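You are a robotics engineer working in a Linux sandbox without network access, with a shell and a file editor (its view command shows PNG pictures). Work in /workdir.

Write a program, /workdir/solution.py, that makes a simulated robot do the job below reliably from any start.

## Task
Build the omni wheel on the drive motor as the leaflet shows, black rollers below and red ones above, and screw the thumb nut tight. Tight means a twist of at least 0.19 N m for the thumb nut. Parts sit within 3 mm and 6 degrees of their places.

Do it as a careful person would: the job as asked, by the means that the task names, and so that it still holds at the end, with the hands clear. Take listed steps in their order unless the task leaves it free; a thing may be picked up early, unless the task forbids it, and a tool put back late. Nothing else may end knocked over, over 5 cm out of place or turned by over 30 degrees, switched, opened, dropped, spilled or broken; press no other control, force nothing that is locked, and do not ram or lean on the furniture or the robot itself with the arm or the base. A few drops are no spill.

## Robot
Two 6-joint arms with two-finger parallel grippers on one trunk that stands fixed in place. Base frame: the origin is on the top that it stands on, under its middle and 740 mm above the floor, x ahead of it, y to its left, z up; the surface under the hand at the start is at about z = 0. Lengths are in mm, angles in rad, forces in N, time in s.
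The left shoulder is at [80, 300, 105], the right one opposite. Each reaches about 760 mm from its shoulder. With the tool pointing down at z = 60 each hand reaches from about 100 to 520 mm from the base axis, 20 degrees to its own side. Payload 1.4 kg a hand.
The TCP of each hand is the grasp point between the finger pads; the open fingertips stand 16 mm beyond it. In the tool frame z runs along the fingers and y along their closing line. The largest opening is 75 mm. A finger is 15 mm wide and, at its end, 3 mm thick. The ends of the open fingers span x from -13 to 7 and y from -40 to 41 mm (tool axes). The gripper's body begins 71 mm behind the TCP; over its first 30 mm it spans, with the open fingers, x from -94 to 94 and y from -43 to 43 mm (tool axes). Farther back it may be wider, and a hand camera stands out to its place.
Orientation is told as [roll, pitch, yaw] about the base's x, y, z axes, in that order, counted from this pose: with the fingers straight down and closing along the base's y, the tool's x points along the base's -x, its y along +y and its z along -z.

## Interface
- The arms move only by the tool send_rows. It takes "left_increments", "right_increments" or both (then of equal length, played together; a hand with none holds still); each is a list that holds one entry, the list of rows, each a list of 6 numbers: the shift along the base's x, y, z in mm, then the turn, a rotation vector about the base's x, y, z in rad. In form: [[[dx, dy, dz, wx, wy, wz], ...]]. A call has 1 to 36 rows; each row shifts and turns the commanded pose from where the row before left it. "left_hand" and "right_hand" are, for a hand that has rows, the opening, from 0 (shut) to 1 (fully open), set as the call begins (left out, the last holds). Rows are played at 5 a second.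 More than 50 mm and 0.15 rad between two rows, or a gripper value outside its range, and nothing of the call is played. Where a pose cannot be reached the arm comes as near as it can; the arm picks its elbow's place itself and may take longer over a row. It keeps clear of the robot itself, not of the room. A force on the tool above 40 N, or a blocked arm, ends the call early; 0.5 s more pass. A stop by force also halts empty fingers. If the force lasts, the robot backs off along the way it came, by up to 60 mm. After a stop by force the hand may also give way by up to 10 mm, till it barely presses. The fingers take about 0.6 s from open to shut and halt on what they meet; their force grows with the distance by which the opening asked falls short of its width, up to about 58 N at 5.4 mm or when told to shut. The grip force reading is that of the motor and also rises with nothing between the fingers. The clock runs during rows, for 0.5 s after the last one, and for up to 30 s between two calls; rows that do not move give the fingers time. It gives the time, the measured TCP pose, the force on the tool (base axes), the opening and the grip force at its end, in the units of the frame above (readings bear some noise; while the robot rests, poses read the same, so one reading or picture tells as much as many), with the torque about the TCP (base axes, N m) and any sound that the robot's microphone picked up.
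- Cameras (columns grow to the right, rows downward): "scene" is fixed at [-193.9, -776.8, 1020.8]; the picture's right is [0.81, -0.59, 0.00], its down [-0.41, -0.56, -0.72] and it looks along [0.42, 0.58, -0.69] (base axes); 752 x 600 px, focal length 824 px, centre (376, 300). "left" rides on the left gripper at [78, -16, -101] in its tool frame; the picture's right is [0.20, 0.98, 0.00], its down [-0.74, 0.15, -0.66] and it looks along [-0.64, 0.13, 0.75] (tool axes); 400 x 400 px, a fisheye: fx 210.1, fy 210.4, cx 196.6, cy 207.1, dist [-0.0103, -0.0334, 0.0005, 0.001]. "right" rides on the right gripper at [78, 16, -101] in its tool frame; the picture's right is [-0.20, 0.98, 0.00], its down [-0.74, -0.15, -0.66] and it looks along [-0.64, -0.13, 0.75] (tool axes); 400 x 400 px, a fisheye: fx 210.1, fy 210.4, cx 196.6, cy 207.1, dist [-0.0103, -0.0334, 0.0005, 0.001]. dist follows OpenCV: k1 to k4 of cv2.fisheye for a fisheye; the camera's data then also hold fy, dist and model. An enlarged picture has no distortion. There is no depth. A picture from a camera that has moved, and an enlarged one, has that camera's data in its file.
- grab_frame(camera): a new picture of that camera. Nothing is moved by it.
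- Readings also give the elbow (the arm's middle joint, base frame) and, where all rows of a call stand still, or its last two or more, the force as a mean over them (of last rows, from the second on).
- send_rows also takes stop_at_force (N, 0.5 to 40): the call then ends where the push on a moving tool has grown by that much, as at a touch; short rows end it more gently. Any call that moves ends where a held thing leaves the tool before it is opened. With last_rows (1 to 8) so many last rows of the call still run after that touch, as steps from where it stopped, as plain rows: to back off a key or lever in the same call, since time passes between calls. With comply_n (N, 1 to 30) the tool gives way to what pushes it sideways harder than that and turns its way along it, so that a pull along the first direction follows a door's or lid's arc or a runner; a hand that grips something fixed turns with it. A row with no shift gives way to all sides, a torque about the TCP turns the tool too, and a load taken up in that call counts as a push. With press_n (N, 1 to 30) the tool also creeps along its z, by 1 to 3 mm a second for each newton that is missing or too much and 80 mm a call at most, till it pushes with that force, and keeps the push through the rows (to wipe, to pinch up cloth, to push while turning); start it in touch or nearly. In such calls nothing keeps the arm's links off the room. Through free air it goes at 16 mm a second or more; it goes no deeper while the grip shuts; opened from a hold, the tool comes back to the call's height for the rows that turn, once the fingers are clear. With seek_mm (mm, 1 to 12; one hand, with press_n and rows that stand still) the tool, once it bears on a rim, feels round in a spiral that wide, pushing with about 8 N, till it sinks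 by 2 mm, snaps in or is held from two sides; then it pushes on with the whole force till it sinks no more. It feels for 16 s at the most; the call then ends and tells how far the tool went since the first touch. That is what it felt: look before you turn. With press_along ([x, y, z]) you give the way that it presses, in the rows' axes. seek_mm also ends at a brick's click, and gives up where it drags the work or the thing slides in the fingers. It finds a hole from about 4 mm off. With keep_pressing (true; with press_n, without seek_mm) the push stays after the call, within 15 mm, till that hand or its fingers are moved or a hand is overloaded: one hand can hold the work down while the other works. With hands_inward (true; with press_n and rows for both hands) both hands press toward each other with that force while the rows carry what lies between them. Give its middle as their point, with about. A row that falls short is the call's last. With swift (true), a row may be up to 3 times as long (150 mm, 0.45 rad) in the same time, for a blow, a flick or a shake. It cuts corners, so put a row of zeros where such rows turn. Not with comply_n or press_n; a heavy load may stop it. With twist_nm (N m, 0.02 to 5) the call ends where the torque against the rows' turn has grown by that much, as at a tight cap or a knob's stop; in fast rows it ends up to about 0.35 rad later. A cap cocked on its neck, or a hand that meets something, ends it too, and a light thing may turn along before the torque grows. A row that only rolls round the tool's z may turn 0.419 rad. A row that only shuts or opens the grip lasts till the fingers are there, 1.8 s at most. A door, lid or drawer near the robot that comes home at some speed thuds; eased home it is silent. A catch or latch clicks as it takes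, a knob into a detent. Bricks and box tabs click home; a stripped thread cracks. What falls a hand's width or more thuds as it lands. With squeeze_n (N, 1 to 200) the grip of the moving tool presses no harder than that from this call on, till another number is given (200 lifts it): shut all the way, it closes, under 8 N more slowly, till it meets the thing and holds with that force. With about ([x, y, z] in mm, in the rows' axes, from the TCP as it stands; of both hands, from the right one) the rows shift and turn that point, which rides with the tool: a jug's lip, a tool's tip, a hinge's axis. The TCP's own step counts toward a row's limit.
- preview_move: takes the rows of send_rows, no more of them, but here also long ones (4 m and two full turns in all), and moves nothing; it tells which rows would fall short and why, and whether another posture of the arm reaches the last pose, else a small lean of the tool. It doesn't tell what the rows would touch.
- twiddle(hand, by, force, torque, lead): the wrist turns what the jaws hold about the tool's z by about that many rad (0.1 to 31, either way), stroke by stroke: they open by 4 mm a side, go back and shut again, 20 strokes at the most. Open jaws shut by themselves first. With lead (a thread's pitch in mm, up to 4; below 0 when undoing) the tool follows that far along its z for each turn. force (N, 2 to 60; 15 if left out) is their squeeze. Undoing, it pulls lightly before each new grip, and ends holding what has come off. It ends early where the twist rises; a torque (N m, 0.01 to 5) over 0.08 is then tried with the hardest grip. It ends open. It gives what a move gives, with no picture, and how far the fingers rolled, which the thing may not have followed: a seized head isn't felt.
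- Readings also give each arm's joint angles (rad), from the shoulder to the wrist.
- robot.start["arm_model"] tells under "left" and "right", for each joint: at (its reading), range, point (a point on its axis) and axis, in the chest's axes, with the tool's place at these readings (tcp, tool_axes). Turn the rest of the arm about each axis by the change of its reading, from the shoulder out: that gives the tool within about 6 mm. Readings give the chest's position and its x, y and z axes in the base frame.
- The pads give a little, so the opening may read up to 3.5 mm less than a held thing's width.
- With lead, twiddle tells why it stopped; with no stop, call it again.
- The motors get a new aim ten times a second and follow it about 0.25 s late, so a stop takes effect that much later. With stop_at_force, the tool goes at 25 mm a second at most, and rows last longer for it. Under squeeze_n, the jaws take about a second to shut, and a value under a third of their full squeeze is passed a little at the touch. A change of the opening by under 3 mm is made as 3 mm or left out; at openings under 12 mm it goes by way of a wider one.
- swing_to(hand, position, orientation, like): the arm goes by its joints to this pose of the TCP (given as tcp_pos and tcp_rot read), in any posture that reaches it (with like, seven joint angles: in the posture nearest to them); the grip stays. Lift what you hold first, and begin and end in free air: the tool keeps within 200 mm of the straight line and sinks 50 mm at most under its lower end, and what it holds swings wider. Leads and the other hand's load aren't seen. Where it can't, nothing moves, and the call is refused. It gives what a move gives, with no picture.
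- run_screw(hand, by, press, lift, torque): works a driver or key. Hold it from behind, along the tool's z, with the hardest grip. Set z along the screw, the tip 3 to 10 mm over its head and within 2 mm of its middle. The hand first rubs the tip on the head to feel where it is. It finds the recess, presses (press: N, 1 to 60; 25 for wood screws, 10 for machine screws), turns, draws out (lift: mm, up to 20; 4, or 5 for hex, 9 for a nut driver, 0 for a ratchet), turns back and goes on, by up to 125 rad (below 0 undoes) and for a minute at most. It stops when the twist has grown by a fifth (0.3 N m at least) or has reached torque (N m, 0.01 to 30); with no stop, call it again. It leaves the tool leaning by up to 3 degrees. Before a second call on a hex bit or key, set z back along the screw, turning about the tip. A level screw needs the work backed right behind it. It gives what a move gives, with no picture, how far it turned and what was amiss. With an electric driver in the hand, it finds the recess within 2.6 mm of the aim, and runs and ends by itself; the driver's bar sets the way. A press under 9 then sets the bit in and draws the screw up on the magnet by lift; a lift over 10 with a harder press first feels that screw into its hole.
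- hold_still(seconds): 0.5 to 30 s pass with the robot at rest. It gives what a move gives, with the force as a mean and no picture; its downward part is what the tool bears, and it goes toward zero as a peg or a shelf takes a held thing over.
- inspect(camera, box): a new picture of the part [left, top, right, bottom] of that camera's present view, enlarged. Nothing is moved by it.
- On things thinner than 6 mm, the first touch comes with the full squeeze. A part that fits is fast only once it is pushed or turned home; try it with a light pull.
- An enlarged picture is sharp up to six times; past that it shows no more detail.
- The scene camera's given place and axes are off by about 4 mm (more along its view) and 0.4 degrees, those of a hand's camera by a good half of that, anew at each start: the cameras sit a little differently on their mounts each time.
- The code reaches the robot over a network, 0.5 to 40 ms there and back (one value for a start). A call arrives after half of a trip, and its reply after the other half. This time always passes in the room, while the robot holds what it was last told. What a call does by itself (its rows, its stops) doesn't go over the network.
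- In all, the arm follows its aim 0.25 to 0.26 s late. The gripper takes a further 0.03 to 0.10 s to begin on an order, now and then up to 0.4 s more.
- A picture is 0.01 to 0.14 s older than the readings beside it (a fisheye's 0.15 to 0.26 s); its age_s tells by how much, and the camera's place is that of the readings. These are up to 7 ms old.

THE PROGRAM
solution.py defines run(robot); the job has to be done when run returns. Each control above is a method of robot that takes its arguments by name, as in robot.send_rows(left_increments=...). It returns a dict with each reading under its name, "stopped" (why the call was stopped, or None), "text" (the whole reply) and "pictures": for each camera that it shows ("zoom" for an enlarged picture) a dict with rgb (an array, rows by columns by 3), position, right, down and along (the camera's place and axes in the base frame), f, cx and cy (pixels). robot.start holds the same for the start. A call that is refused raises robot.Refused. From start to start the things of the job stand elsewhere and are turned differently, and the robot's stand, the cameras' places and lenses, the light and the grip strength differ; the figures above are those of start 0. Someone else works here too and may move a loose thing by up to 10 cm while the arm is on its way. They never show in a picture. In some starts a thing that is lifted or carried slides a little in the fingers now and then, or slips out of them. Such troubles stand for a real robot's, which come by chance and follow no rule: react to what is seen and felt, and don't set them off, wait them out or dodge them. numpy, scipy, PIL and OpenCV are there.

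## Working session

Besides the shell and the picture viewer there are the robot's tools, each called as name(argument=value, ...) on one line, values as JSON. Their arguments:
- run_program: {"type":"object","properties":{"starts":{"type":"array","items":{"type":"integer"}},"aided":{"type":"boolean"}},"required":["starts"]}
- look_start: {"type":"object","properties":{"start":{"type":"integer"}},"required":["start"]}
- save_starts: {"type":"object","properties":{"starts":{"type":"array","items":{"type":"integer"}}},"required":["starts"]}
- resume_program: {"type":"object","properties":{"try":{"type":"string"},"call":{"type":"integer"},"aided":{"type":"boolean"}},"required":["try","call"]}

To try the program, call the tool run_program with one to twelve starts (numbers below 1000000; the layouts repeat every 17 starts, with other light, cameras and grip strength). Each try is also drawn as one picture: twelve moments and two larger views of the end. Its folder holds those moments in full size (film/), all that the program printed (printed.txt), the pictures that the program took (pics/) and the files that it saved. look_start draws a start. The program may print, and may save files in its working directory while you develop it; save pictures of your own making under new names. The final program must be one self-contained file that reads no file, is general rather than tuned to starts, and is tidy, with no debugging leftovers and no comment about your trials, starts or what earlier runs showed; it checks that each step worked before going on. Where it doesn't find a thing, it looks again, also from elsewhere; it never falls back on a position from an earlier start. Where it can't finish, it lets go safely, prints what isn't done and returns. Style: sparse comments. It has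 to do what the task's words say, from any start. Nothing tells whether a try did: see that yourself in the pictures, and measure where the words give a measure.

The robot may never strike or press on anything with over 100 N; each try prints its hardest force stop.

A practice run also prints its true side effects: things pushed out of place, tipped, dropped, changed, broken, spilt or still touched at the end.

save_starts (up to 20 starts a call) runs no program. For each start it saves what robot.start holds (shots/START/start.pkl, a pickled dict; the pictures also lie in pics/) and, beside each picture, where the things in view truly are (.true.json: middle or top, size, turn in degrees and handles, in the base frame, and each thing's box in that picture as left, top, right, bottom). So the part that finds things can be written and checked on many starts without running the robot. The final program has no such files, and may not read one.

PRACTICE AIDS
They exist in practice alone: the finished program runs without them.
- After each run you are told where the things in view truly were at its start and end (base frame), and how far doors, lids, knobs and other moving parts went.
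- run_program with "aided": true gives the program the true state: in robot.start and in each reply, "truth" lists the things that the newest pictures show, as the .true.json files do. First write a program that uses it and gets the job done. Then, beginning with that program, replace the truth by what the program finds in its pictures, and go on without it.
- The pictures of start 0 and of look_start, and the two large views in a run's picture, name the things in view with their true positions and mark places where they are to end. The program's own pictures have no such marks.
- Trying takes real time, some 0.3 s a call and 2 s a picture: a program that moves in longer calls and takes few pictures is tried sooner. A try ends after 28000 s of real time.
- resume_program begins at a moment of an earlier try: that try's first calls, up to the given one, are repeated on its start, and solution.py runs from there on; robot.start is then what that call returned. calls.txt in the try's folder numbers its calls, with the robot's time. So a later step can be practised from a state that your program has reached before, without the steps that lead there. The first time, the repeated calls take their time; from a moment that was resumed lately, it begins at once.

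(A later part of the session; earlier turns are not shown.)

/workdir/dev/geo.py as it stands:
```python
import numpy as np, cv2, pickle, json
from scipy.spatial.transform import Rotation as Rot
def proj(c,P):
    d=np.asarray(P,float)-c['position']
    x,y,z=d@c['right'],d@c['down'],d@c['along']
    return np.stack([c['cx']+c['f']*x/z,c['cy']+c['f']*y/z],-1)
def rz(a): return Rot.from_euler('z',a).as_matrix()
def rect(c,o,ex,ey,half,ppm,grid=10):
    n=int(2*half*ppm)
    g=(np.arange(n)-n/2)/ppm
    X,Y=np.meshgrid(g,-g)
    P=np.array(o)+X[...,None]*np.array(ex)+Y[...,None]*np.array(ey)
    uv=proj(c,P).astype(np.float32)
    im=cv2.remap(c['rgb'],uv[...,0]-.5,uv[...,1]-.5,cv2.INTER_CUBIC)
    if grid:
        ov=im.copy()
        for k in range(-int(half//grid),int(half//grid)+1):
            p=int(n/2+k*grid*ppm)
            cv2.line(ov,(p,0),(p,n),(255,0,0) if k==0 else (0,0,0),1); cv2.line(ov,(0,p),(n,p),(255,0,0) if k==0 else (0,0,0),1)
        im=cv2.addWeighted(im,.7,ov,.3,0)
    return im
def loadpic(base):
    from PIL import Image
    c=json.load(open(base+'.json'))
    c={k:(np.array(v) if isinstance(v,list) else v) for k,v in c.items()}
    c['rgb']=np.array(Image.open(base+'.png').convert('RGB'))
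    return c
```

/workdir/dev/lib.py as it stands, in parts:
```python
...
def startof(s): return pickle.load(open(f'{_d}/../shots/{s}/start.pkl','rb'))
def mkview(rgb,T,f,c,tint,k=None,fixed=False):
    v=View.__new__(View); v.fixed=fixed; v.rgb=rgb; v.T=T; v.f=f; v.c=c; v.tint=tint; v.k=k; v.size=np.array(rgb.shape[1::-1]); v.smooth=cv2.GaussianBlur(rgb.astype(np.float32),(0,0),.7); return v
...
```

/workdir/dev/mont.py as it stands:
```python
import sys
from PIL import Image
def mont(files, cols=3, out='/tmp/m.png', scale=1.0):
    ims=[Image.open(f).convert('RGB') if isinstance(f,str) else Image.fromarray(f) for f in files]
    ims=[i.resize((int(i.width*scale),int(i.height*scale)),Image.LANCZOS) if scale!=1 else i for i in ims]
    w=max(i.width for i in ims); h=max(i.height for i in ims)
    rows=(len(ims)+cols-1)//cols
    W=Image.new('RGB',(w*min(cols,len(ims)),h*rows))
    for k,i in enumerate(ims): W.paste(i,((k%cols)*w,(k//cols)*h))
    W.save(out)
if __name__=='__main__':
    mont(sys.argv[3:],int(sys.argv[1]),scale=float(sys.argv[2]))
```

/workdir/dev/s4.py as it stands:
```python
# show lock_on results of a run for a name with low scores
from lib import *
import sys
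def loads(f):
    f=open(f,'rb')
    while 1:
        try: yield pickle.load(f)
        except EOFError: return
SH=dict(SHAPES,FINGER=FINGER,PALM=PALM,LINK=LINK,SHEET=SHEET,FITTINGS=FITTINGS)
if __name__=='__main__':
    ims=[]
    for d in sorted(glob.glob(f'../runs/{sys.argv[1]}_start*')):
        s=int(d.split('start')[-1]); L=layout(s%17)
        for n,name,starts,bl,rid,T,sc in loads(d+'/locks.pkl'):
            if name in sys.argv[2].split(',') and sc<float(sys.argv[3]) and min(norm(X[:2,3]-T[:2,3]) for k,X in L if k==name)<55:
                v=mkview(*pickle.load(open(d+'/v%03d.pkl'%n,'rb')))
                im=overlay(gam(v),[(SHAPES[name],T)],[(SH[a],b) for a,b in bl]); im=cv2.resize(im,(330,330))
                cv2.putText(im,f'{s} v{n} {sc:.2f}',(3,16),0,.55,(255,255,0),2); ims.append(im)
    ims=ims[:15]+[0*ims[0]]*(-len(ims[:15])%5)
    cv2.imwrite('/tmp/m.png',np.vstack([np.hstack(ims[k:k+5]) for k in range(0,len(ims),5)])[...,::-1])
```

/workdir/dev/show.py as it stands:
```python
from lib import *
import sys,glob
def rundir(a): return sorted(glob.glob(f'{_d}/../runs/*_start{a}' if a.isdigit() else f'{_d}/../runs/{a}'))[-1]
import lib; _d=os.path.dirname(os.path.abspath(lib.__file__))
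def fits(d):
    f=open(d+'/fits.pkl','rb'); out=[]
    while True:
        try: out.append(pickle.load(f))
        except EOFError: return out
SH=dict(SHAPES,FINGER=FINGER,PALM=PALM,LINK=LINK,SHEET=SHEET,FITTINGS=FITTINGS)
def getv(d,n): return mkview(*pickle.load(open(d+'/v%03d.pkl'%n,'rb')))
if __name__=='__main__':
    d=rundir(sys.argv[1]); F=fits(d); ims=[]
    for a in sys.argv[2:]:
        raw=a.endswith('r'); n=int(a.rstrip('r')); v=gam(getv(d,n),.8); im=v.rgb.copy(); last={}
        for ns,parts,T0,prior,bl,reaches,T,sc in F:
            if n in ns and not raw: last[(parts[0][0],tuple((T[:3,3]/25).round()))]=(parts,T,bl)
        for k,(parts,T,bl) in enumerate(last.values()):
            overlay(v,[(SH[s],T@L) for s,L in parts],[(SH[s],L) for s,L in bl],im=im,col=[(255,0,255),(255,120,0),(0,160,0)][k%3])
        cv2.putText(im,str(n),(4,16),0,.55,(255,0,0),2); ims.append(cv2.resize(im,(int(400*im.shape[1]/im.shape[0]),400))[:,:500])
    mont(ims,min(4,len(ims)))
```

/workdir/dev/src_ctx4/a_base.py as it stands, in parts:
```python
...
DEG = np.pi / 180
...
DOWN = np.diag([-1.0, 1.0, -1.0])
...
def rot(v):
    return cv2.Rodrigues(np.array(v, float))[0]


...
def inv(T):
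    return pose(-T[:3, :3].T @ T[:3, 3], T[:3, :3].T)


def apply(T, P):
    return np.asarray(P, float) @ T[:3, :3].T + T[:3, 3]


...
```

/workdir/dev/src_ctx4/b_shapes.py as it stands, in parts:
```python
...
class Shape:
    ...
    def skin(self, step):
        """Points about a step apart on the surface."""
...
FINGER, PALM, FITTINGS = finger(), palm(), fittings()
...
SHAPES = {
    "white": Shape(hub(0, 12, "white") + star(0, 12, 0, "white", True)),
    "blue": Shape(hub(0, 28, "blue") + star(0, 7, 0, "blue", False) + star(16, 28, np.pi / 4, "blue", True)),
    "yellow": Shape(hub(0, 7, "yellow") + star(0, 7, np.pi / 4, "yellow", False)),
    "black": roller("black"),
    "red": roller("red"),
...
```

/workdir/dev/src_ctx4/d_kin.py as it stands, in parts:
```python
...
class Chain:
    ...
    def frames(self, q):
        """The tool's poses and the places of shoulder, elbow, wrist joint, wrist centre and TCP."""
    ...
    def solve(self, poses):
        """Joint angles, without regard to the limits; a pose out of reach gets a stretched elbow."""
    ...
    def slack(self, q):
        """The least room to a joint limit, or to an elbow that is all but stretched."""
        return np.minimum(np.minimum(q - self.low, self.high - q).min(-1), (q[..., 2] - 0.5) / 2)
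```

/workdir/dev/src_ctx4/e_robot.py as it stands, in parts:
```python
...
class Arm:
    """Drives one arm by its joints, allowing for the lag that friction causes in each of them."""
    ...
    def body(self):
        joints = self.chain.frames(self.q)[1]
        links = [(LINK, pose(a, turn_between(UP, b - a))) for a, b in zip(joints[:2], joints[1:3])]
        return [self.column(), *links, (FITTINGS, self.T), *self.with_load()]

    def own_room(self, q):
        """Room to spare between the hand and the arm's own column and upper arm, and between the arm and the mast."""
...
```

View /workdir/runs/018_start34/film.png

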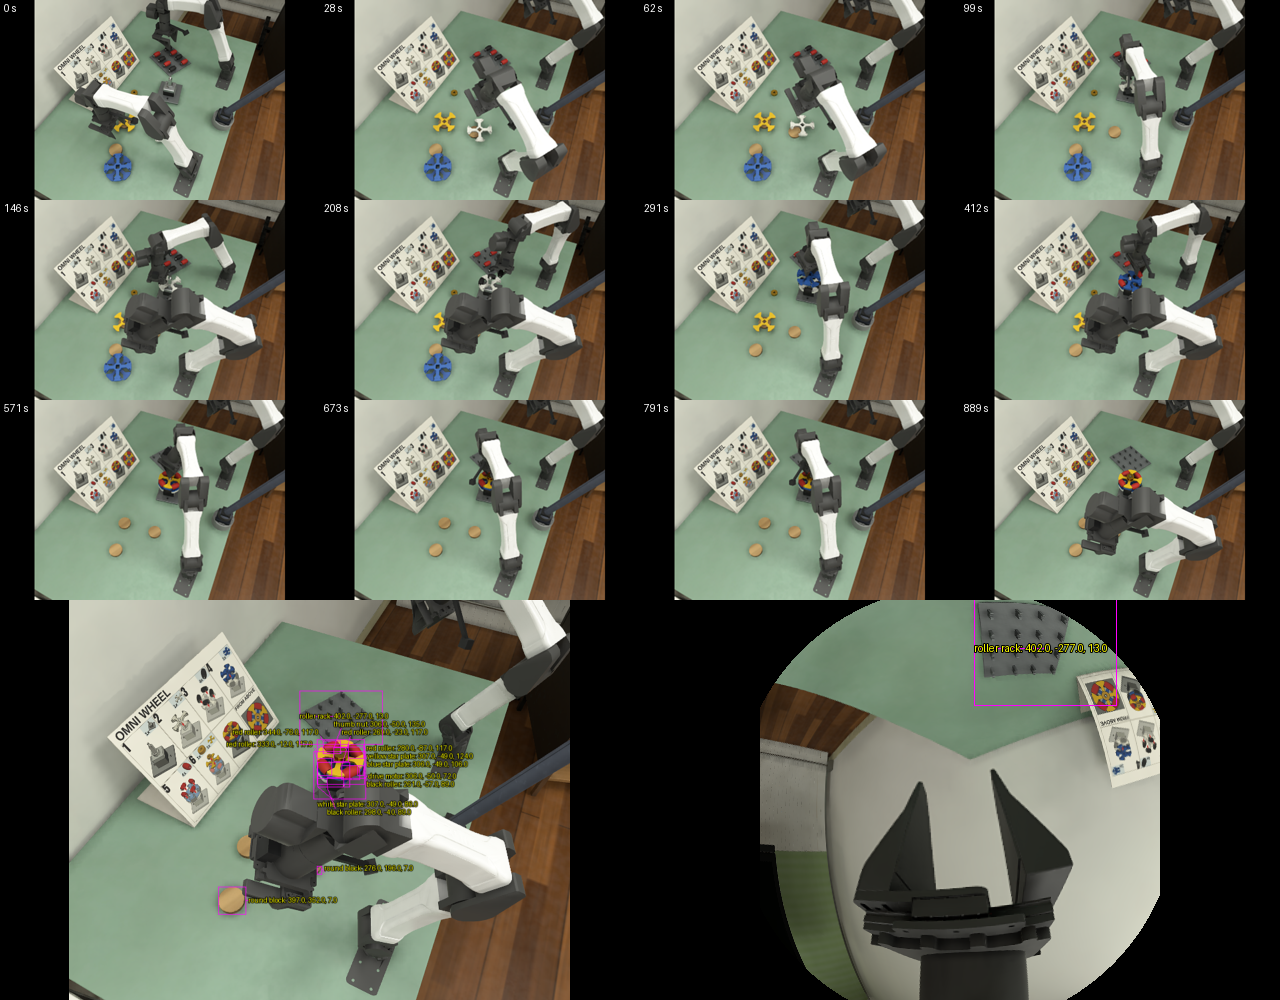

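```bash
cd /workdir/runs; grep -v "^search\|^seat\|^  fit.*\(FINGER\|SHEET\)" 018_start44/log.txt | awk '/^SURVEY/{n++} n>=1' | head -42 | cut -c1-200
```

```text
SURVEY 3s motor [484.3  45.4] 102.48 ('leaflet', array([ 452., -383.,    0.]), -179) ('rack', array([ 211., -116.,    0.]), 14) ('white', array([ 418., -185.,   -3.]), 41) ('black', array([ 185., -199
PLAN white 2.79 right pitch 40.00 [-5.2  0.  17.3] [ 0.  0. 80.]
  fit [12] white s 0.72 n 638 d [-0.1  0.1  0.   0.   0.  -0. ]
spot white 0.72 638 [-5.9  2.1  4.  -0.4  0.9  1.8]
  fit [13] white s 0.71 n 621 d [-0.1  0.3  0.1  0.1 -0.1  0.1]
pick 20 [ -3.3  -2.7 -27.2  -1.1  -0.    1.7]
  fit [14] white s 0.67 n 596 d [-0.3  1.7 -0.1  0.1  0.   0.2]
pick 0 [ -0.7   0.6 -20.1  -0.4  -0.2   0. ]
  fit [15] white s 0.62 n 490 d [0.  1.  0.1 0.  0.  0. ]
pick 0 [ 2.2  2.   1.1 -0.1 -0.4  0.3]
  fit [16] white s 0.63 n 484 d [ 0.1 -0.4 -0.1 -0.  -0.  -0. ]
pick 0 [-1.1  0.3  0.8 -0.6  0.4  0.3]
gap 36.00 56.60
  fit [17] white s 0.37 n 521 d [ 2.5 -3.  -1.1 -4.9 -3.8 -0.4]
  fit [17] white s 0.54 n 527 d [ 0.1  0.  -0.   0.  -0.1  0.1]
held [-0.6  0.6  1.3  0.6  7.1  0.1] 34.40
SETBACK the white needs another hold
PLAN white 1.98 right pitch 40.00 [-5.2  0.  17.3] [ 0.  0. 80.]
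  fit [19] white s 0.60 n 628 d [-0.1  0.   0.1  0.1 -0.   0.1]
spot white 0.60 628 [-1.   1.8  7.4  0.2  0.7  0.2]
  fit [20] white s 0.64 n 608 d [ 0.1  0.1  0.1  0.1 -0.1  0.1]
pick 20 [  2.2   3.1 -19.5   0.9  -0.3   0.4]
  fit [21] white s 0.61 n 588 d [ 0.3  0.2 -0.6 -0.   0.  -0.1]
pick 0 [  1.8   0.2 -20.1   0.1  -0.1  -0.3]
  fit [22] white s 0.57 n 488 d [ 0.6 -0.1  0.  -0.   0.  -0.1]
pick 0 [ 1.7 -1.5 -0.5 -0.4 -0.  -0. ]
  fit [23] white s 0.57 n 493 d [-0.1  0.1  0.   0.  -0.   0. ]
pick 0 [ 1.4  0.6 -0.4  0.3  0.1 -0. ]
  fit [24] white s 0.56 n 487 d [-0.7 -0.1 -0.2 -0.1  0.   0. ]
pick 0 [ 1.1 -1.8 -0.9 -0.2  0.2 -0.2]
  fit [25] white s 0.55 n 485 d [-0.3  0.6  0.3  0.1 -0.   0.1]
gap 36.00 56.90
  fit [26] white s 0.21 n 496 d [ 2.2 -1.9  2.6  0.  -4.5  1. ]
  fit [26] white s 0.20 n 517 d [-0.4 -0.   0.9  0.2 -1.  -0.1]
SETBACK the white is out of sight
  fit [28] rack s 0.82 n 554 d [ 0.1 -0.1 -0.2 -0.  -0.  -0. ]
  fit [28] black s 0.85 n 158 d [-0.7  0.5 -0.7  0.1 -0.5  0.3]
  fit [28] red s 0.18 n 158 d [-0.6 -0.5  0.1  0.  -0.2 -0. ]
  fit [28] black s 0.19 n 156 d [-0.5 -0.5  0.1  0.   0.1  0.2]
  fit [28] red s 0.83 n 157 d [-0.6  0.6 -0.4  0.1 -0.7  0.6]
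  fit [28] black s 0.84 n 158 d [-0.7  0.5 -0.5 -0.  -0.4  0.3]
  fit [28] red s 0.17 n 157 d [-0.5 -0.5  0.   0.   0.   0.2]
```

```bash
cd /workdir/dev; python3 show.py 44 16 17 17r 25 26 26r; cd ../runs; grep -v "^search\|^seat\|^  fit.*\(FINGER\|SHEET\|black\|red\|rack\)" 018_start44/log.txt | awk '/^SURVEY/{n++} n>=2' | grep -v "^pick" | head -30 | cut -c1-140
```

```text
SURVEY 3s motor [484.3  45.5] 102.47 ('leaflet', array([ 452., -383.,    0.]), -179) ('rack', array([ 211., -116.,    0.]), 14) ('black', ar
  fit [33] motor s 0.77 n 377 d [-0.  -0.   0.  -0.   0.1  0. ]
  fit [33] motor s 0.77 n 376 d [ 0.1 -0.  -0.1 -0.   0.2  0. ]
  fit [33] motor s 0.77 n 377 d [-0.3 -0.1  0.2  0.  -0.   0. ]
  fit [33] motor s 0.36 n 264 d [-3.5 -0.5 -0.4  0.5 -4.  -0.6]
  fit [33] motor s 0.38 n 359 d [ 0.3 -0.2  0.3  0.1  0.2 -0.1]
spot motor 0.77 376 [ 6.   1.4  2.7  0.1 -0.7  2.7]
  fit [34, 35] white s 0.16 n 757 d [-0.8 -0.2  2.6  0.2 -2.9 -0. ]
  fit [36] white s 0.24 n 498 d [ 3.  -1.7  2.2  0.6 -4.9  0.9]
  fit [36] white s 0.26 n 504 d [ 0.3 -0.1 -0.  -0.2 -0.1  0.2]
SETBACK the white is out of sight
  fit [39] motor s 0.64 n 588 d [-0.5  0.2  0.8 -0.  -0.  -0.2]
  fit [40] blue s 0.84 n 649 d [ 0.8 -0.2 -0.8  0.  -0.1  0. ]
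  fit [41] yellow s 0.88 n 552 d [-0.2  0.1  0.2  0.   0.   0. ]
  fit [42] nut s 0.84 n 148 d [ 0.2 -0.1 -0.2  0.  -0.1 -0.3]
doubts {'white': 0.0, 'black': -0.81, 'blue': -0.26, 'red': -0.82, 'yellow': -0.3, 'nut': -0.26, 'motor': -0.06, 'rack': -0.24}
SURVEY 3s motor [484.2  45.5] 102.36 ('leaflet', array([ 452., -383.,    0.]), -179) ('rack', array([ 211., -116.,    0.]), 14) ('black', ar
  fit [43] motor s 0.79 n 364 d [-0.3 -0.1  0.2  0.  -0.  -0. ]
  fit [43] motor s 0.79 n 364 d [ 0.2  0.  -0.  -0.   0.1  0. ]
  fit [43] motor s 0.79 n 363 d [-0.4 -0.   0.2  0.  -0.   0. ]
  fit [43] motor s 0.36 n 320 d [ 0.2 -0.3 -0.1  0.1  0.1 -0.1]
  fit [43] motor s 0.39 n 356 d [-0.5  0.  -0.  -0.1 -0.3  0.2]
spot motor 0.79 364 [ 5.9  0.4  2.2 -0.  -0.6  2.8]
  fit [44, 45] white s 0.20 n 741 d [ 2.4 -1.   1.3  1.5 -3.7  1.3]
  fit [46] white s 0.25 n 505 d [ 3.4 -1.4  1.4  0.7 -5.9  0.8]
  fit [46] white s 0.24 n 511 d [ 0.6  0.1  0.   0.3 -0.5  0. ]
SETBACK the white is out of sight
  fit [49] motor s 0.64 n 587 d [ 0.4 -0.2 -0.5  0.1  0.1  0.2]
  fit [50] blue s 0.85 n 648 d [ 0.8 -0.2 -0.8  0.  -0.1  0. ]
  fit [51] yellow s 0.88 n 552 d [-0.   0.   0.   0.1  0.   0. ]
```

View /tmp/m.png

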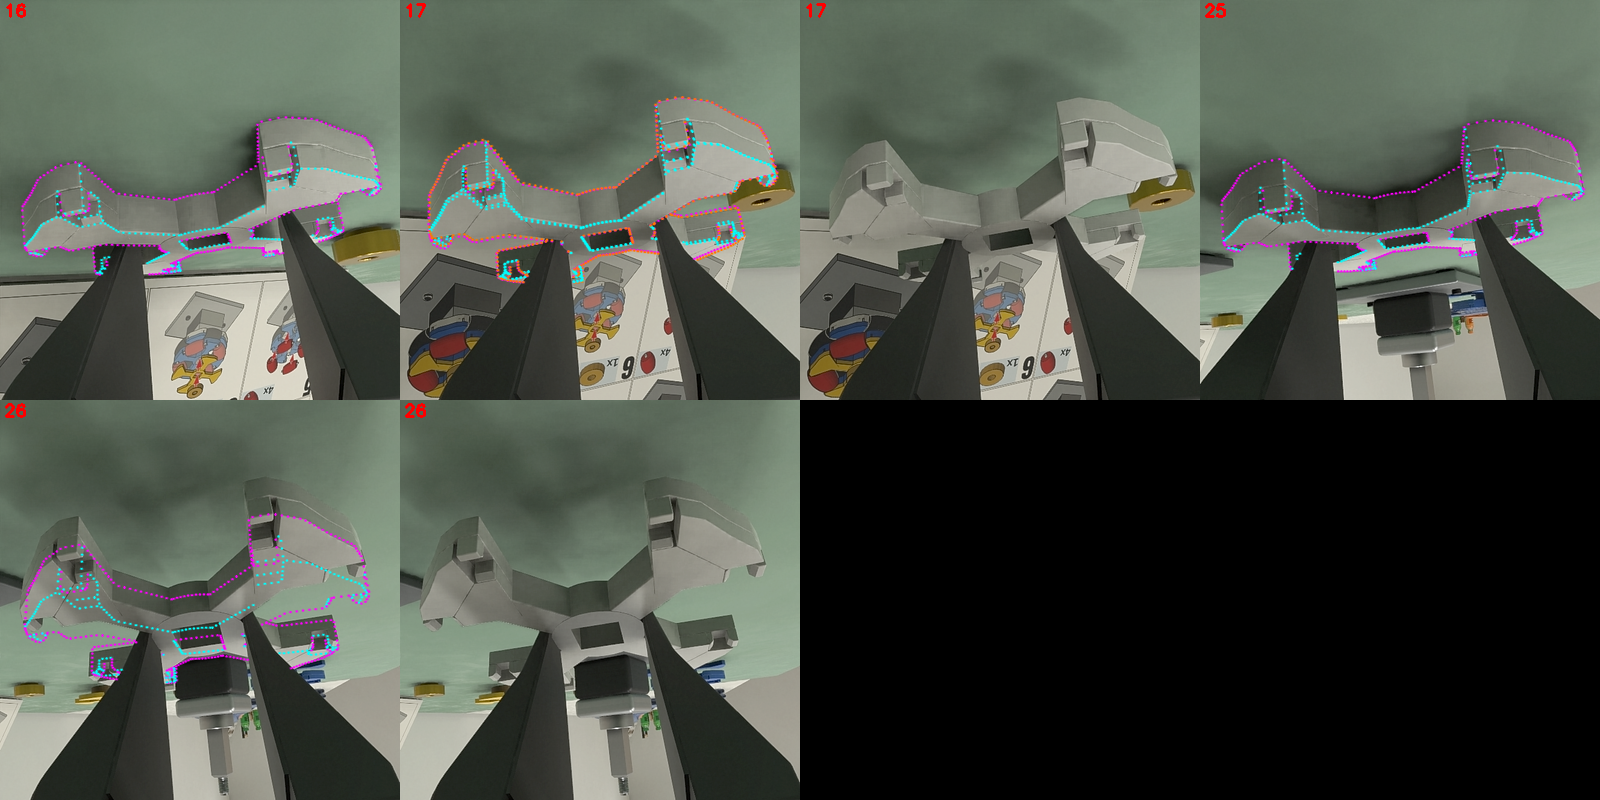

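```bash
cd /workdir/runs; for s in 34 35 36 38 41 50 49; do echo "== $s"; grep -E "^(PLAN|gap|held)" 018_start$s/log.txt | awk '/^PLAN/{printf "\n%s %s %s p%d ", $2,$3,substr($4,1,1),$6} /^gap/{printf "gap %s ",$2} /^held/{$1="";printf "%s",$0}' | grep -v "^black\|^red" ; echo; done
```

```text
== 34

white 0.06 l p20 gap 34.00  [-0.8 0.5 -0.7 -1.3 -1.4 -0.2] 34.00
white 0.70 l p25 gap 33.80  [-1.1 0.1 -0.4 -0.4 1.4 -0.2] 33.80
blue 1.06 l p20 gap 33.30  [-0.2 -1.3 1. 0.4 0.4 -0.1] 33.30
yellow 1.00 l p15 gap 32.60  [-0.2 -1.4 0.4 0.4 0.8 -0.3] 32.60
nut 0.95 l p25 gap 35.40  [-1.3 -0.5 -0.5 0.5 0.2 -0.4] 35.40

== 35

white 0.20 l p15 
white 2.48 r p35 gap 33.90  [-0.2 -0.1 3.3 -0.9 7.4 -0. ] 32.60
blue 1.00 l p15 gap 35.00  [ 0.7 -0.3 -0.4 0.2 -2.4 0.2] 34.90
yellow 1.00 l p15 gap 32.80  [ 0.5 -0.3 1.1 -0.1 -0.5 0.8] 32.80
nut 0.25 l p20 gap 35.20  [-1.7 -0.6 1.4 0.4 0.1 0.3] 35.20

== 36

white 0.83 l p20 gap 34.10  [ 0.1 0.1 -0.1 -0.8 0.7 0.1] 33.90
blue 0.00 l p15 gap 34.50  [-0.1 0.6 -0.4 0.1 -0.1 0.1] 34.50
yellow 0.00 l p15 gap 32.80  [-0.8 0.2 0.7 -0.9 -0.4 0.4] 32.80
nut 0.00 l p10 gap 35.60  [-0.2 -0.5 0.2 -0. 0.3 -0. ] 35.60

== 38

white 0.23 r p15 
white 0.85 r p15 gap 34.20  [-1.4 -1. 0. 0.5 0.8 -0.1] 34.20
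blue 0.10 l p20 
blue 1.04 l p30 gap 34.80  [-1. -0.9 0.8 -4.2 4.5 -0.2] 33.90
yellow 0.06 r p20 gap 32.70  [-0.8 -1.8 0.1 -0.6 0. -0.4] 32.70
nut 0.50 r p20 
nut 1.35 r p25 
nut 0.70 r p25 
nut 1.26 r p15 gap 34.80  [-0.5 -0.3 -2.4 -1.3 1.1 0.1] 34.80
nut 3.02 l p35 
nut 0.95 l p25 gap 34.50  [-0.1 -0.1 0.4 -0.3 2.9 -0.2] 34.50

== 41

white 0.00 l p15 
white 0.70 l p25 gap 33.90  [-0.8 -0.4 0.2 -0.4 0.2 0.1] 33.50
blue 1.00 l p15 gap 35.10  [-0.5 -0. -0.4 -0. -0.4 0.2] 35.10
yellow 1.00 l p15 gap 32.80  [-0.1 -0.8 0.3 -0.6 -0.4 0.3] 32.80
nut 0.06 l p15 
nut 0.12 l p15 gap 35.50  [ 1.1 0.5 0.3 0. 0. -0. ] 35.50

== 50

white 0.00 l p15 gap 34.00 
white 0.70 l p25 gap 33.70  [-0.8 0.2 0.8 -0.5 0.3 -0.3] 33.70
blue 1.06 l p20 gap 34.40 
blue 1.25 l p35 gap 35.60  [-0.3 0.3 2.5 -5.8 4.7 -0.4] 34.00
yellow 1.00 l p15 gap 32.80  [-0.8 0.2 0.5 -0.7 0.2 -0.9] 32.80
nut 2.55 r p30 gap 34.90  [-1.5 0.3 -0.3 -0.6 0.1 -0.1] 34.90

== 49

white 0.56 r p30 
white 1.48 r p35 gap 34.80  [-0.3 1.2 3. 1.2 8.7 0.1] 33.20
blue 2.56 l p40 gap 36.40  [-0.3 0.1 3.8 -9.5 9.7 0.2] 33.70
blue 1.69 l p40 
blue 1.62 r p30 
blue 1.70 r p30 gap 35.80  [-0.7 0.6 -1. 0.9 1.5 0.1] 35.60
yellow 1.23 l p35 gap 32.80  [-0.4 -0.2 1.8 -0.1 0.3 -0.1] 32.80
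nut 2.90 r p30 gap 35.20  [-1.9 0.8 -1.4 0.1 1.2 -0.5] 35.20
```

```bash
cd /workdir/runs; for s in 34 50; do echo "== $s"; grep -v "^search\|^seat" 018_start$s/log.txt | grep -B7 -A0 "SETBACK stopped" | cut -c1-150; done; echo; grep -n "left the tool" -B3 -A3 018_start34/calls.txt | cut -c1-220 | head -20; tail -5 018_start34/calls.txt | cut -c1-200
```

```text
== 34
  fit [21] white s 0.73 n 623 d [-0.4  1.1 -0.5  0.  -0.1  0.1]
pick 0 [ -1.9   1.1 -19.3   0.1   0.1   0.2]
  fit [22] white s 0.70 n 549 d [-0.6  0.4 -0.2  0.1 -0.1  0. ]
pick 0 [-0.8  1.   0.5 -0.  -0.2  0.1]
gap 34.00 58.00
  fit [23] white s 0.73 n 532 d [ 0.9 -1.2  0.1  0.9 -1.5  0.2]
held [-0.8  0.5 -0.7 -1.3 -1.4 -0.2] 34.00
SETBACK stopped in row 5 (left hand): the held thing left the tool; the commanded pose is now the measured one
== 50
  fit [26] white s 0.79 n 622 d [ 1.1 -0.8 -0.9 -0.1 -0.   0.2]
pick 0 [ -0.7  -0.1 -22.6   0.2   0.2   0.6]
  fit [27] white s 0.76 n 566 d [ 0.6 -0.4  0.3  0.   0.   0.2]
pick 0 [ 3.3 -4.4  0.1 -0.9 -0.7  0.4]
  fit [28] white s 0.75 n 554 d [-0.4 -0.   0.1  0.1  0.  -0. ]
pick 0 [-0.6 -0.1 -0.1  0.3  0.   0.5]
gap 34.00 56.00
SETBACK stopped in row 7 (left hand): the held thing left the tool; the commanded pose is now the measured one
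--
  fit [165] blue s 0.84 n 634 d [-0.1 -0.7  1.3 -0.2  0.2  0.1]
pick 20 [  9.   -5.9 -34.9  -0.2   0.2  -0.1]
  fit [166] blue s 0.83 n 584 d [ 0.5  0.9  0.3  0.1  0.  -0.1]
pick 0 [  0.4   1.4 -17.9   0.4   0.   -0.3]
  fit [167] blue s 0.84 n 550 d [ 1.  -0.1 -0.1  0.1 -0.  -0.1]
pick 0 [ 0.9 -0.9  0.2  0.1 -0.3 -0.3]
gap 34.40 56.10
SETBACK stopped in row 6 (left hand): the held thing left the tool; the commanded pose is now the measured one

687 883.0 s send_rows
688 883.9 s send_rows
689 885.1 s send_rows
690 887.6 s send_rows
691 889.4 s send_rows
```

```bash
cd /workdir/dev; python3 - <<'E'
from lib import *
S=FINGER.skin(.3); S=S[(S[:,2]>-8)&(S[:,1]<.5)]
for a in (-15,0,15,25,35,45,55):
    P=S@(rot([0,-a*DEG,0])@DOWN).T; z0=P[:,2].min(); out=[]
    for d in (4,5,6,7,8,10):
        x=P[P[:,2]<z0+d,0]; c=(x.min()+x.max())/2
        out.append('d%d w%.1f c%.1f'%(d,np.ptp(x),z0+d-P[np.abs(P[:,0]-c)<.3,2].min()))
    print(a,' | '.join(out))
E
cd ../runs; for s in 35 41 38; do echo "== $s"; grep -v "^search\|^seat" 018_start$s/log.txt | grep -B12 "SETBACK the hand does not" | grep -v "^  fit" | cut -c1-150; done
```

```text
-15 d4 w16.5 c3.4 | d5 w18.2 c4.6 | d6 w19.7 c5.8 | d7 w21.3 c7.0 | d8 w22.8 c7.7 | d10 w25.9 c8.6
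0 d4 w15.0 c4.0 | d5 w16.0 c5.0 | d6 w17.0 c6.0 | d7 w17.8 c7.0 | d8 w18.8 c8.0 | d10 w20.6 c10.0
15 d4 w12.9 c2.9 | d5 w13.7 c3.9 | d6 w14.5 c4.9 | d7 w15.3 c5.8 | d8 w16.2 c6.8 | d10 w17.8 c8.8
25 d4 w11.5 c2.9 | d5 w13.2 c3.8 | d6 w14.0 c4.8 | d7 w14.9 c5.9 | d8 w15.7 c6.9 | d10 w17.4 c8.9
35 d4 w9.8 c3.6 | d5 w12.1 c4.4 | d6 w14.2 c5.2 | d7 w15.2 c6.4 | d8 w16.0 c7.6 | d10 w17.8 c10.0
45 d4 w9.8 c3.9 | d5 w11.7 c4.9 | d6 w13.8 c5.9 | d7 w15.8 c6.9 | d8 w17.5 c7.9 | d10 w19.6 c9.2
55 d4 w10.4 c3.5 | d5 w12.8 c4.3 | d6 w15.0 c4.9 | d7 w17.4 c5.7 | d8 w19.6 c6.4 | d10 w23.5 c7.5
== 35
spot black 0.78 103 [14.8 12.9 -6.2  2.3 -0.3 -2.7]
pick 20 [ 14.8  15.  -40.3   3.5  -0.4  -2.6]
pick 0 [ -0.8  -1.  -23.5   0.2   0.3   0.1]
pick 0 [ 0.3 -3.5 -7.3  0.2  0.1  0. ]
pick 0 [-1.4 -0.1 -6.9  0.7  0.4 -0.3]
pick 0 [-1.5  0.2 -6.8  0.7  0.5 -0.2]
SETBACK the hand does not get to the black
--
spot red 0.83 109 [14.7 14.2 -3.6  1.8  0.3 -2.3]
pick 20 [ 15.5  16.1 -32.5   2.2  -0.8  -3.2]
pick 0 [  9.9   7.8 -33.8   2.   -0.2  -1.5]
pick 0 [  9.    8.4 -34.4   2.7   1.7  -1.1]
pick 0 [  9.2   8.5 -35.    3.    1.8  -1. ]
pick 0 [  9.2   8.5 -35.    2.9   1.9  -0.9]
SETBACK the hand does not get to the red
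== 41
spot nut 0.88 112 [-3.6 -5.  -5.5 -0.7  1.2  2. ]
pick 20 [ -7.4  -1.3 -34.4   0.9   0.2  -0.5]
pick 0 [ -5.4  -8.3 -24.6  -0.1   0.9  -0.4]
pick 0 [ -6.9  -8.2 -26.4  -0.3   1.7  -0.1]
pick 0 [ -8.9  -7.7 -28.9  -0.    3.3   0.1]
pick 0 [ -8.9  -7.5 -28.8  -0.1   3.4   0.1]
SETBACK the hand does not get to the nut
== 38
pick 20 [-23.6  18.7 -19.9   3.8  -1.6  -0.7]
pick 0 [-24.5  12.4 -29.6  -0.2   3.6   0.5]
pick 0 [-23.9   6.7 -17.2  -1.    3.5   0.7]
pick 0 [-24.1   6.4 -17.6  -1.1   3.6   0.7]
pick 0 [-24.4   6.3 -17.3  -1.4   4.    0.9]
SETBACK the hand does not get to the nut
--
pick 20 [-21.7  19.  -32.4   3.8  -1.3  -0.6]
pick 0 [-23.2  16.7 -58.5  -0.4   5.   -0.6]
pick 0 [-22.9  13.  -55.   -3.1   4.5  -1.3]
pick 0 [-23.   13.4 -55.6  -3.1   4.8  -1.4]
pick 0 [-23.3  13.5 -55.4  -3.2   4.9  -1.2]
SETBACK the hand does not get to the nut
```

```bash
cd /workdir/runs; for s in 35 41 38; do echo "== $s"; grep -v "^search\|^seat" 018_start$s/log.txt | grep -B16 "SETBACK the hand does not" | grep "^PLAN\|^  fit" | awk '/^PLAN/{print} /fit/{l=$0} END{}{if(NR>1)p=l}' ; grep -B1 "SETBACK the hand does not" 018_start$s/log.txt | grep fit | cut -c1-40;  grep -v "^search\|^seat" 018_start$s/log.txt | grep "^PLAN\|SETBACK the hand" | grep -B1 SETBACK | grep PLAN; done; ls 018_start35; ls 018_start35/pics | head -5; cat 018_start35/pics/$(ls 018_start35/pics | sed -n 20p | sed s/png/json/) | head -c 600
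```

```text
== 35
PLAN black 0.99 left pitch 20.00 [-5.3  0.   8.7] [-0.8 46.  88.5]
PLAN red 1.00 left pitch 20.00 [-5.3  0.   8.7] [ 32.8  32.3 116.5]
  fit [79] black s 0.68 n 193 d [-0.5  0
  fit [184] red s 0.80 n 187 d [ 0.1 -0.
PLAN black 0.99 left pitch 20.00 [-5.3  0.   8.7] [-0.8 46.  88.5]
PLAN red 1.00 left pitch 20.00 [-5.3  0.   8.7] [ 32.8  32.3 116.5]
== 41
PLAN nut 0.06 left pitch 15.00 [-4.1  0.  21.7] [  0.   0. 127.]
  fit [300] nut s 0.70 n 144 d [ 0.3 -0.
PLAN nut 0.06 left pitch 15.00 [-4.1  0.  21.7] [  0.   0. 127.]
== 38
PLAN nut 0.50 right pitch 20.00 [-4.3  0.  21.7] [  0.   0. 127.]
PLAN nut 1.35 right pitch 25.00 [-4.5  0.  21.5] [  0.   0. 127.]
  fit [302] nut s 0.56 n 138 d [ 0.1 -0.
  fit [330] nut s 0.57 n 138 d [ 0.   0.
PLAN nut 0.50 right pitch 20.00 [-4.3  0.  21.7] [  0.   0. 127.]
PLAN nut 1.35 right pitch 25.00 [-4.5  0.  21.5] [  0.   0. 127.]
calls.txt
film
film.png
fits.pkl
locks.pkl
log.txt
pics
printed.txt
solution.py
survey197.pkl
survey23.pkl
survey92.pkl
v000.pkl
v001.pkl
v002.pkl
v003.pkl
v004.pkl
v005.pkl
v006.pkl
v007.pkl
v008.pkl
v009.pkl
v010.pkl
v011.pkl
v012.pkl
v013.pkl
v014.pkl
v015.pkl
v016.pkl
v017.pkl
v018.pkl
v019.pkl
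v020.pkl
v021.pkl
v022.pkl
v023.pkl
v024.pkl
v025.pkl
v026.pkl
v027.pkl
v028.pkl
v029.pkl
v030.pkl
v031.pkl
v032.pkl
v033.pkl
v034.pkl
v035.pkl
v036.pkl
v037.pkl
v038.pkl
v039.pkl
v040.pkl
v041.pkl
v042.pkl
v043.pkl
v044.pkl
v045.pkl
v046.pkl
v047.pkl
v048.pkl
v049.pkl
v050.pkl
v051.pkl
v052.pkl
v053.pkl
v054.pkl
v055.pkl
v056.pkl
v057.pkl
v058.pkl
v059.pkl
v060.pkl
v061.pkl
v062.pkl
v063.pkl
v064.pkl
v065.pkl
v066.pkl
v067.pkl
v068.pkl
v069.pkl
v070.pkl
v071.pkl
v072.pkl
v073.pkl
v074.pkl
v075.pkl
v076.pkl
v077.pkl
v078.pkl
v079.pkl
v080.pkl
v081.pkl
v082.pkl
v083.pkl
v084.pkl
v085.pkl
v086.pkl
v087.pkl
v088.pkl
v089.pkl
v090.pkl
v091.pkl
v092.pkl
v093.pkl
v094.pkl
v095.pkl
v096.pkl
v097.pkl
v098.pkl
v099.pkl
v100.pkl
v101.pkl
v102.pkl
v103.pkl
v104.pkl
v105.pkl
v106.pkl
v107.pkl
v108.pkl
v109.pkl
v110.pkl
v111.pkl
v112.pkl
v113.pkl
v114.pkl
v115.pkl
v116.pkl
v117.pkl
v118.pkl
v119.pkl
v120.pkl
v121.pkl
v122.pkl
v123.pkl
v124.pkl
v125.pkl
v126.pkl
v127.pkl
v128.pkl
v129.pkl
v130.pkl
v131.pkl
v132.pkl
v133.pkl
v134.pkl
v135.pkl
v136.pkl
v137.pkl
v138.pkl
v139.pkl
v140.pkl
v141.pkl
v142.pkl
v143.pkl
v144.pkl
v145.pkl
v146.pkl
v147.pkl
v148.pkl
v149.pkl
v150.pkl
v151.pkl
v152.pkl
v153.pkl
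v154.pkl
v155.pkl
v156.pkl
v157.pkl
v158.pkl
v159.pkl
v160.pkl
v161.pkl
v162.pkl
v163.pkl
v164.pkl
v165.pkl
v166.pkl
v167.pkl
v168.pkl
v169.pkl
v170.pkl
v171.pkl
v172.pkl
v173.pkl
v174.pkl
v175.pkl
v176.pkl
v177.pkl
v178.pkl
v179.pkl
v180.pkl
v181.pkl
v182.pkl
v183.pkl
v184.pkl
v185.pkl
v186.pkl
v187.pkl
v188.pkl
v189.pkl
v190.pkl
v191.pkl
v192.pkl
v193.pkl
v194.pkl
v195.pkl
v196.pkl
v197.pkl
v198.pkl
v199.pkl
v200.pkl
v201.pkl
v202.pkl
v203.pkl
v204.pkl
v205.pkl
v206.pkl
v207.pkl
v208.pkl
v209.pkl
v210.pkl
v211.pkl
v212.pkl
v213.pkl
v214.pkl
v215.pkl
v216.pkl
v217.pkl
v218.pkl
v219.pkl
v220.pkl
v221.pkl
v222.pkl
v223.pkl
v224.pkl
v225.pkl
v226.pkl
v227.pkl
v228.pkl
v229.pkl
v230.pkl
v231.pkl
v232.pkl
v233.pkl
v234.pkl
v235.pkl
v236.pkl
v237.pkl
v238.pkl
v239.pkl
v240.pkl
v241.pkl
v242.pkl
v243.pkl
v244.pkl
v245.pkl
v246.pkl
v247.pkl
v248.pkl
v249.pkl
v250.pkl
v251.pkl
v252.pkl
v253.pkl
v254.pkl
v255.pkl
v256.pkl
v257.pkl
v258.pkl
v259.pkl
v260.pkl
v261.pkl
v262.pkl
v263.pkl
v264.pkl
v265.pkl
v266.pkl
v267.pkl
v268.pkl
v269.pkl
v270.pkl
v271.pkl
v272.pkl
v273.pkl
v274.pkl
v275.pkl
v276.pkl
v277.pkl
v278.pkl
v279.pkl
v280.pkl
v281.pkl
v282.pkl
v283.pkl
v284.pkl
v285.pkl
v286.pkl
v287.pkl
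v288.pkl
v289.pkl
v290.pkl
v291.pkl
v292.pkl
v293.pkl
v294.pkl
v295.pkl
v296.pkl
v297.pkl
v298.pkl
v299.pkl
v300.pkl
v301.pkl
v302.pkl
v303.pkl
v304.pkl
v305.pkl
v306.pkl
v307.pkl
v308.pkl
v309.pkl
v310.pkl
v311.pkl
v312.pkl
v313.pkl
v314.pkl
v315.pkl
v316.pkl
v317.pkl
v318.pkl
v319.pkl
v320.pkl
v321.pkl
v322.pkl
v323.pkl
v324.pkl
v325.pkl
v326.pkl
v327.pkl
v328.pkl
v329.pkl
v330.pkl
v331.pkl
v332.pkl
v333.pkl
v334.pkl
v335.pkl
v336.pkl
v337.pkl
v338.pkl
v339.pkl
v340.pkl
v341.pkl
v342.pkl
v343.pkl
v344.pkl
v345.pkl
v346.pkl
v347.pkl
v348.pkl
v349.pkl
v350.pkl
v351.pkl
v352.pkl
v353.pkl
v354.pkl
v355.pkl
v356.pkl
v357.pkl
v358.pkl
v359.pkl
v360.pkl
v361.pkl
v362.pkl
v363.pkl
v364.pkl
v365.pkl
v366.pkl
v367.pkl
v368.pkl
v369.pkl
v370.pkl
v371.pkl
v372.pkl
v373.pkl
v374.pkl
000_left.json
000_left.png
000_right.json
000_right.png
000_scene.json
{"position": [-376.6, -1094.7, 1126.2], "right": [0.8478, -0.5303, 0.0], "down": [-0.3217, -0.5143, -0.795], "along": [0.4216, 0.674, -0.6066], "f": 3170.2, "cx": 141.4, "cy": -134.6, "age_s": 0.075}
```

```bash
cd /workdir/dev; cat > clr.py <<'E'
# clr.py RUNDIR view side : where is the hand against the last surveyed world
from lib import *
from s4 import loads,SH
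import sys,types
class R: pass
def armof(s,side):
    r=R(); r.start=startof(s%17); return Arm(r,side)
def draw(clouds,c,span=220):
    ims=[]
    for (i,j) in ((1,0),(0,2),(1,2)):
        im=np.full((440,440,3),255,np.uint8)
        for P,col in clouds:
            u=((P[:,i]-c[i])*(-1 if i==1 else 1)/span*220+220).astype(int); v=(220-(P[:,j]-c[j])/span*220).astype(int); k=(u>=0)&(u<440)&(v>=0)&(v<440); im[v[k],u[k]]=col
        ims.append(im)
    return np.hstack(ims)
if __name__=='__main__':
    ims=[]
    for a in sys.argv[1:]:
        d,n,side=a.split(':'); n=int(n); s=int(d.split('start')[-1]); d='../runs/'+d
        arm=armof(s,side); v=mkview(*pickle.load(open(d+'/v%03d.pkl'%n,'rb'))); T=v.T@inv(arm.mount); q=arm.chain.solve(T)
        last={}
        for ns,parts,T0,prior,bl,reaches,F,sc in loads(d+'/fits.pkl'):
            if max(ns)<=n and sc>.45 and len(parts)>0 and parts[0][0]=='motor': last=[(SH[k],F@L) for k,L in parts]
            if n in ns: me=[(SH[k],F@L) for k,L in parts]
        sv_=sorted(glob.glob(d+'/survey*.pkl'),key=lambda f:int(f.split('survey')[-1][:-4])); sv_=[f for f in sv_ if int(f.split('survey')[-1][:-4])<=n][-1]
        M,things=pickle.load(open(sv_,'rb'))
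        print(a,'tcp',T[:3,3],'q',q,'slack',arm.chain.slack(q),'own',arm.own_room(q[None]),'lim',arm.chain.low,arm.chain.high)
        J=arm.chain.frames(q)[1]; arm.T,arm.q,arm.gap=T,q,45
        cl=[(apply(X,SHAPES[k].skin(4)),(0,150,0)) for k,X in things if k!='mast']+[(apply(X,sh.skin(3)),(0,0,255)) for sh,X in last]+[(apply(X,sh.skin(2)),(200,0,200)) for sh,X in me]+[(apply(X,sh.skin(5)),(255,0,0)) for sh,X in arm.body()]
        ims.append(draw(cl,T[:3,3]+[0,0,80]))
    cv2.imwrite('/tmp/m.png',np.vstack(ims)[...,::-1])
E
python3 clr.py 018_start35:79:left 018_start35:184:left 018_start41:300:left 018_start38:302:right 018_start38:330:right | cut -c1-200
```

```text
018_start35:79:left tcp [ 361.61 -148.88   33.26] q [ 1.03  0.88  0.96  0.9   1.56 -0.76] slack 0.2321281347881497 own [162.79] lim [-2.58 -1.54  0.03 -1.54  0.03 -2.06] [3.02 2.06 3.05 1.54 3.11 2.06
018_start35:184:left tcp [ 304.82 -148.06   61.83] q [ 1.09  0.8   0.97  1.03  1.46 -0.65] slack 0.23314685563843962 own [159.38] lim [-2.58 -1.54  0.03 -1.54  0.03 -2.06] [3.02 2.06 3.05 1.54 3.11 2.
018_start41:300:left tcp [475.33  43.33  47.1 ] q [ 0.57  0.8   1.01  1.07  1.49 -0.55] slack 0.2565216813538792 own [157.39] lim [-2.58 -1.54  0.03 -1.54  0.03 -2.06] [3.02 2.06 3.05 1.54 3.11 2.06]
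018_start38:302:right tcp [492.62 -51.17  39.91] q [0.52 0.67 1.28 0.76 1.71 0.52] slack 0.3920694784350772 own [192.61] lim [-2.58 -1.54  0.03 -1.54  0.03 -2.06] [3.02 2.06 3.05 1.54 3.11 2.06]
018_start38:330:right tcp [491.21 -54.51  77.18] q [0.53 0.55 1.36 0.71 1.73 0.53] slack 0.43185629484803767 own [195.43] lim [-2.58 -1.54  0.03 -1.54  0.03 -2.06] [3.02 2.06 3.05 1.54 3.11 2.06]
```

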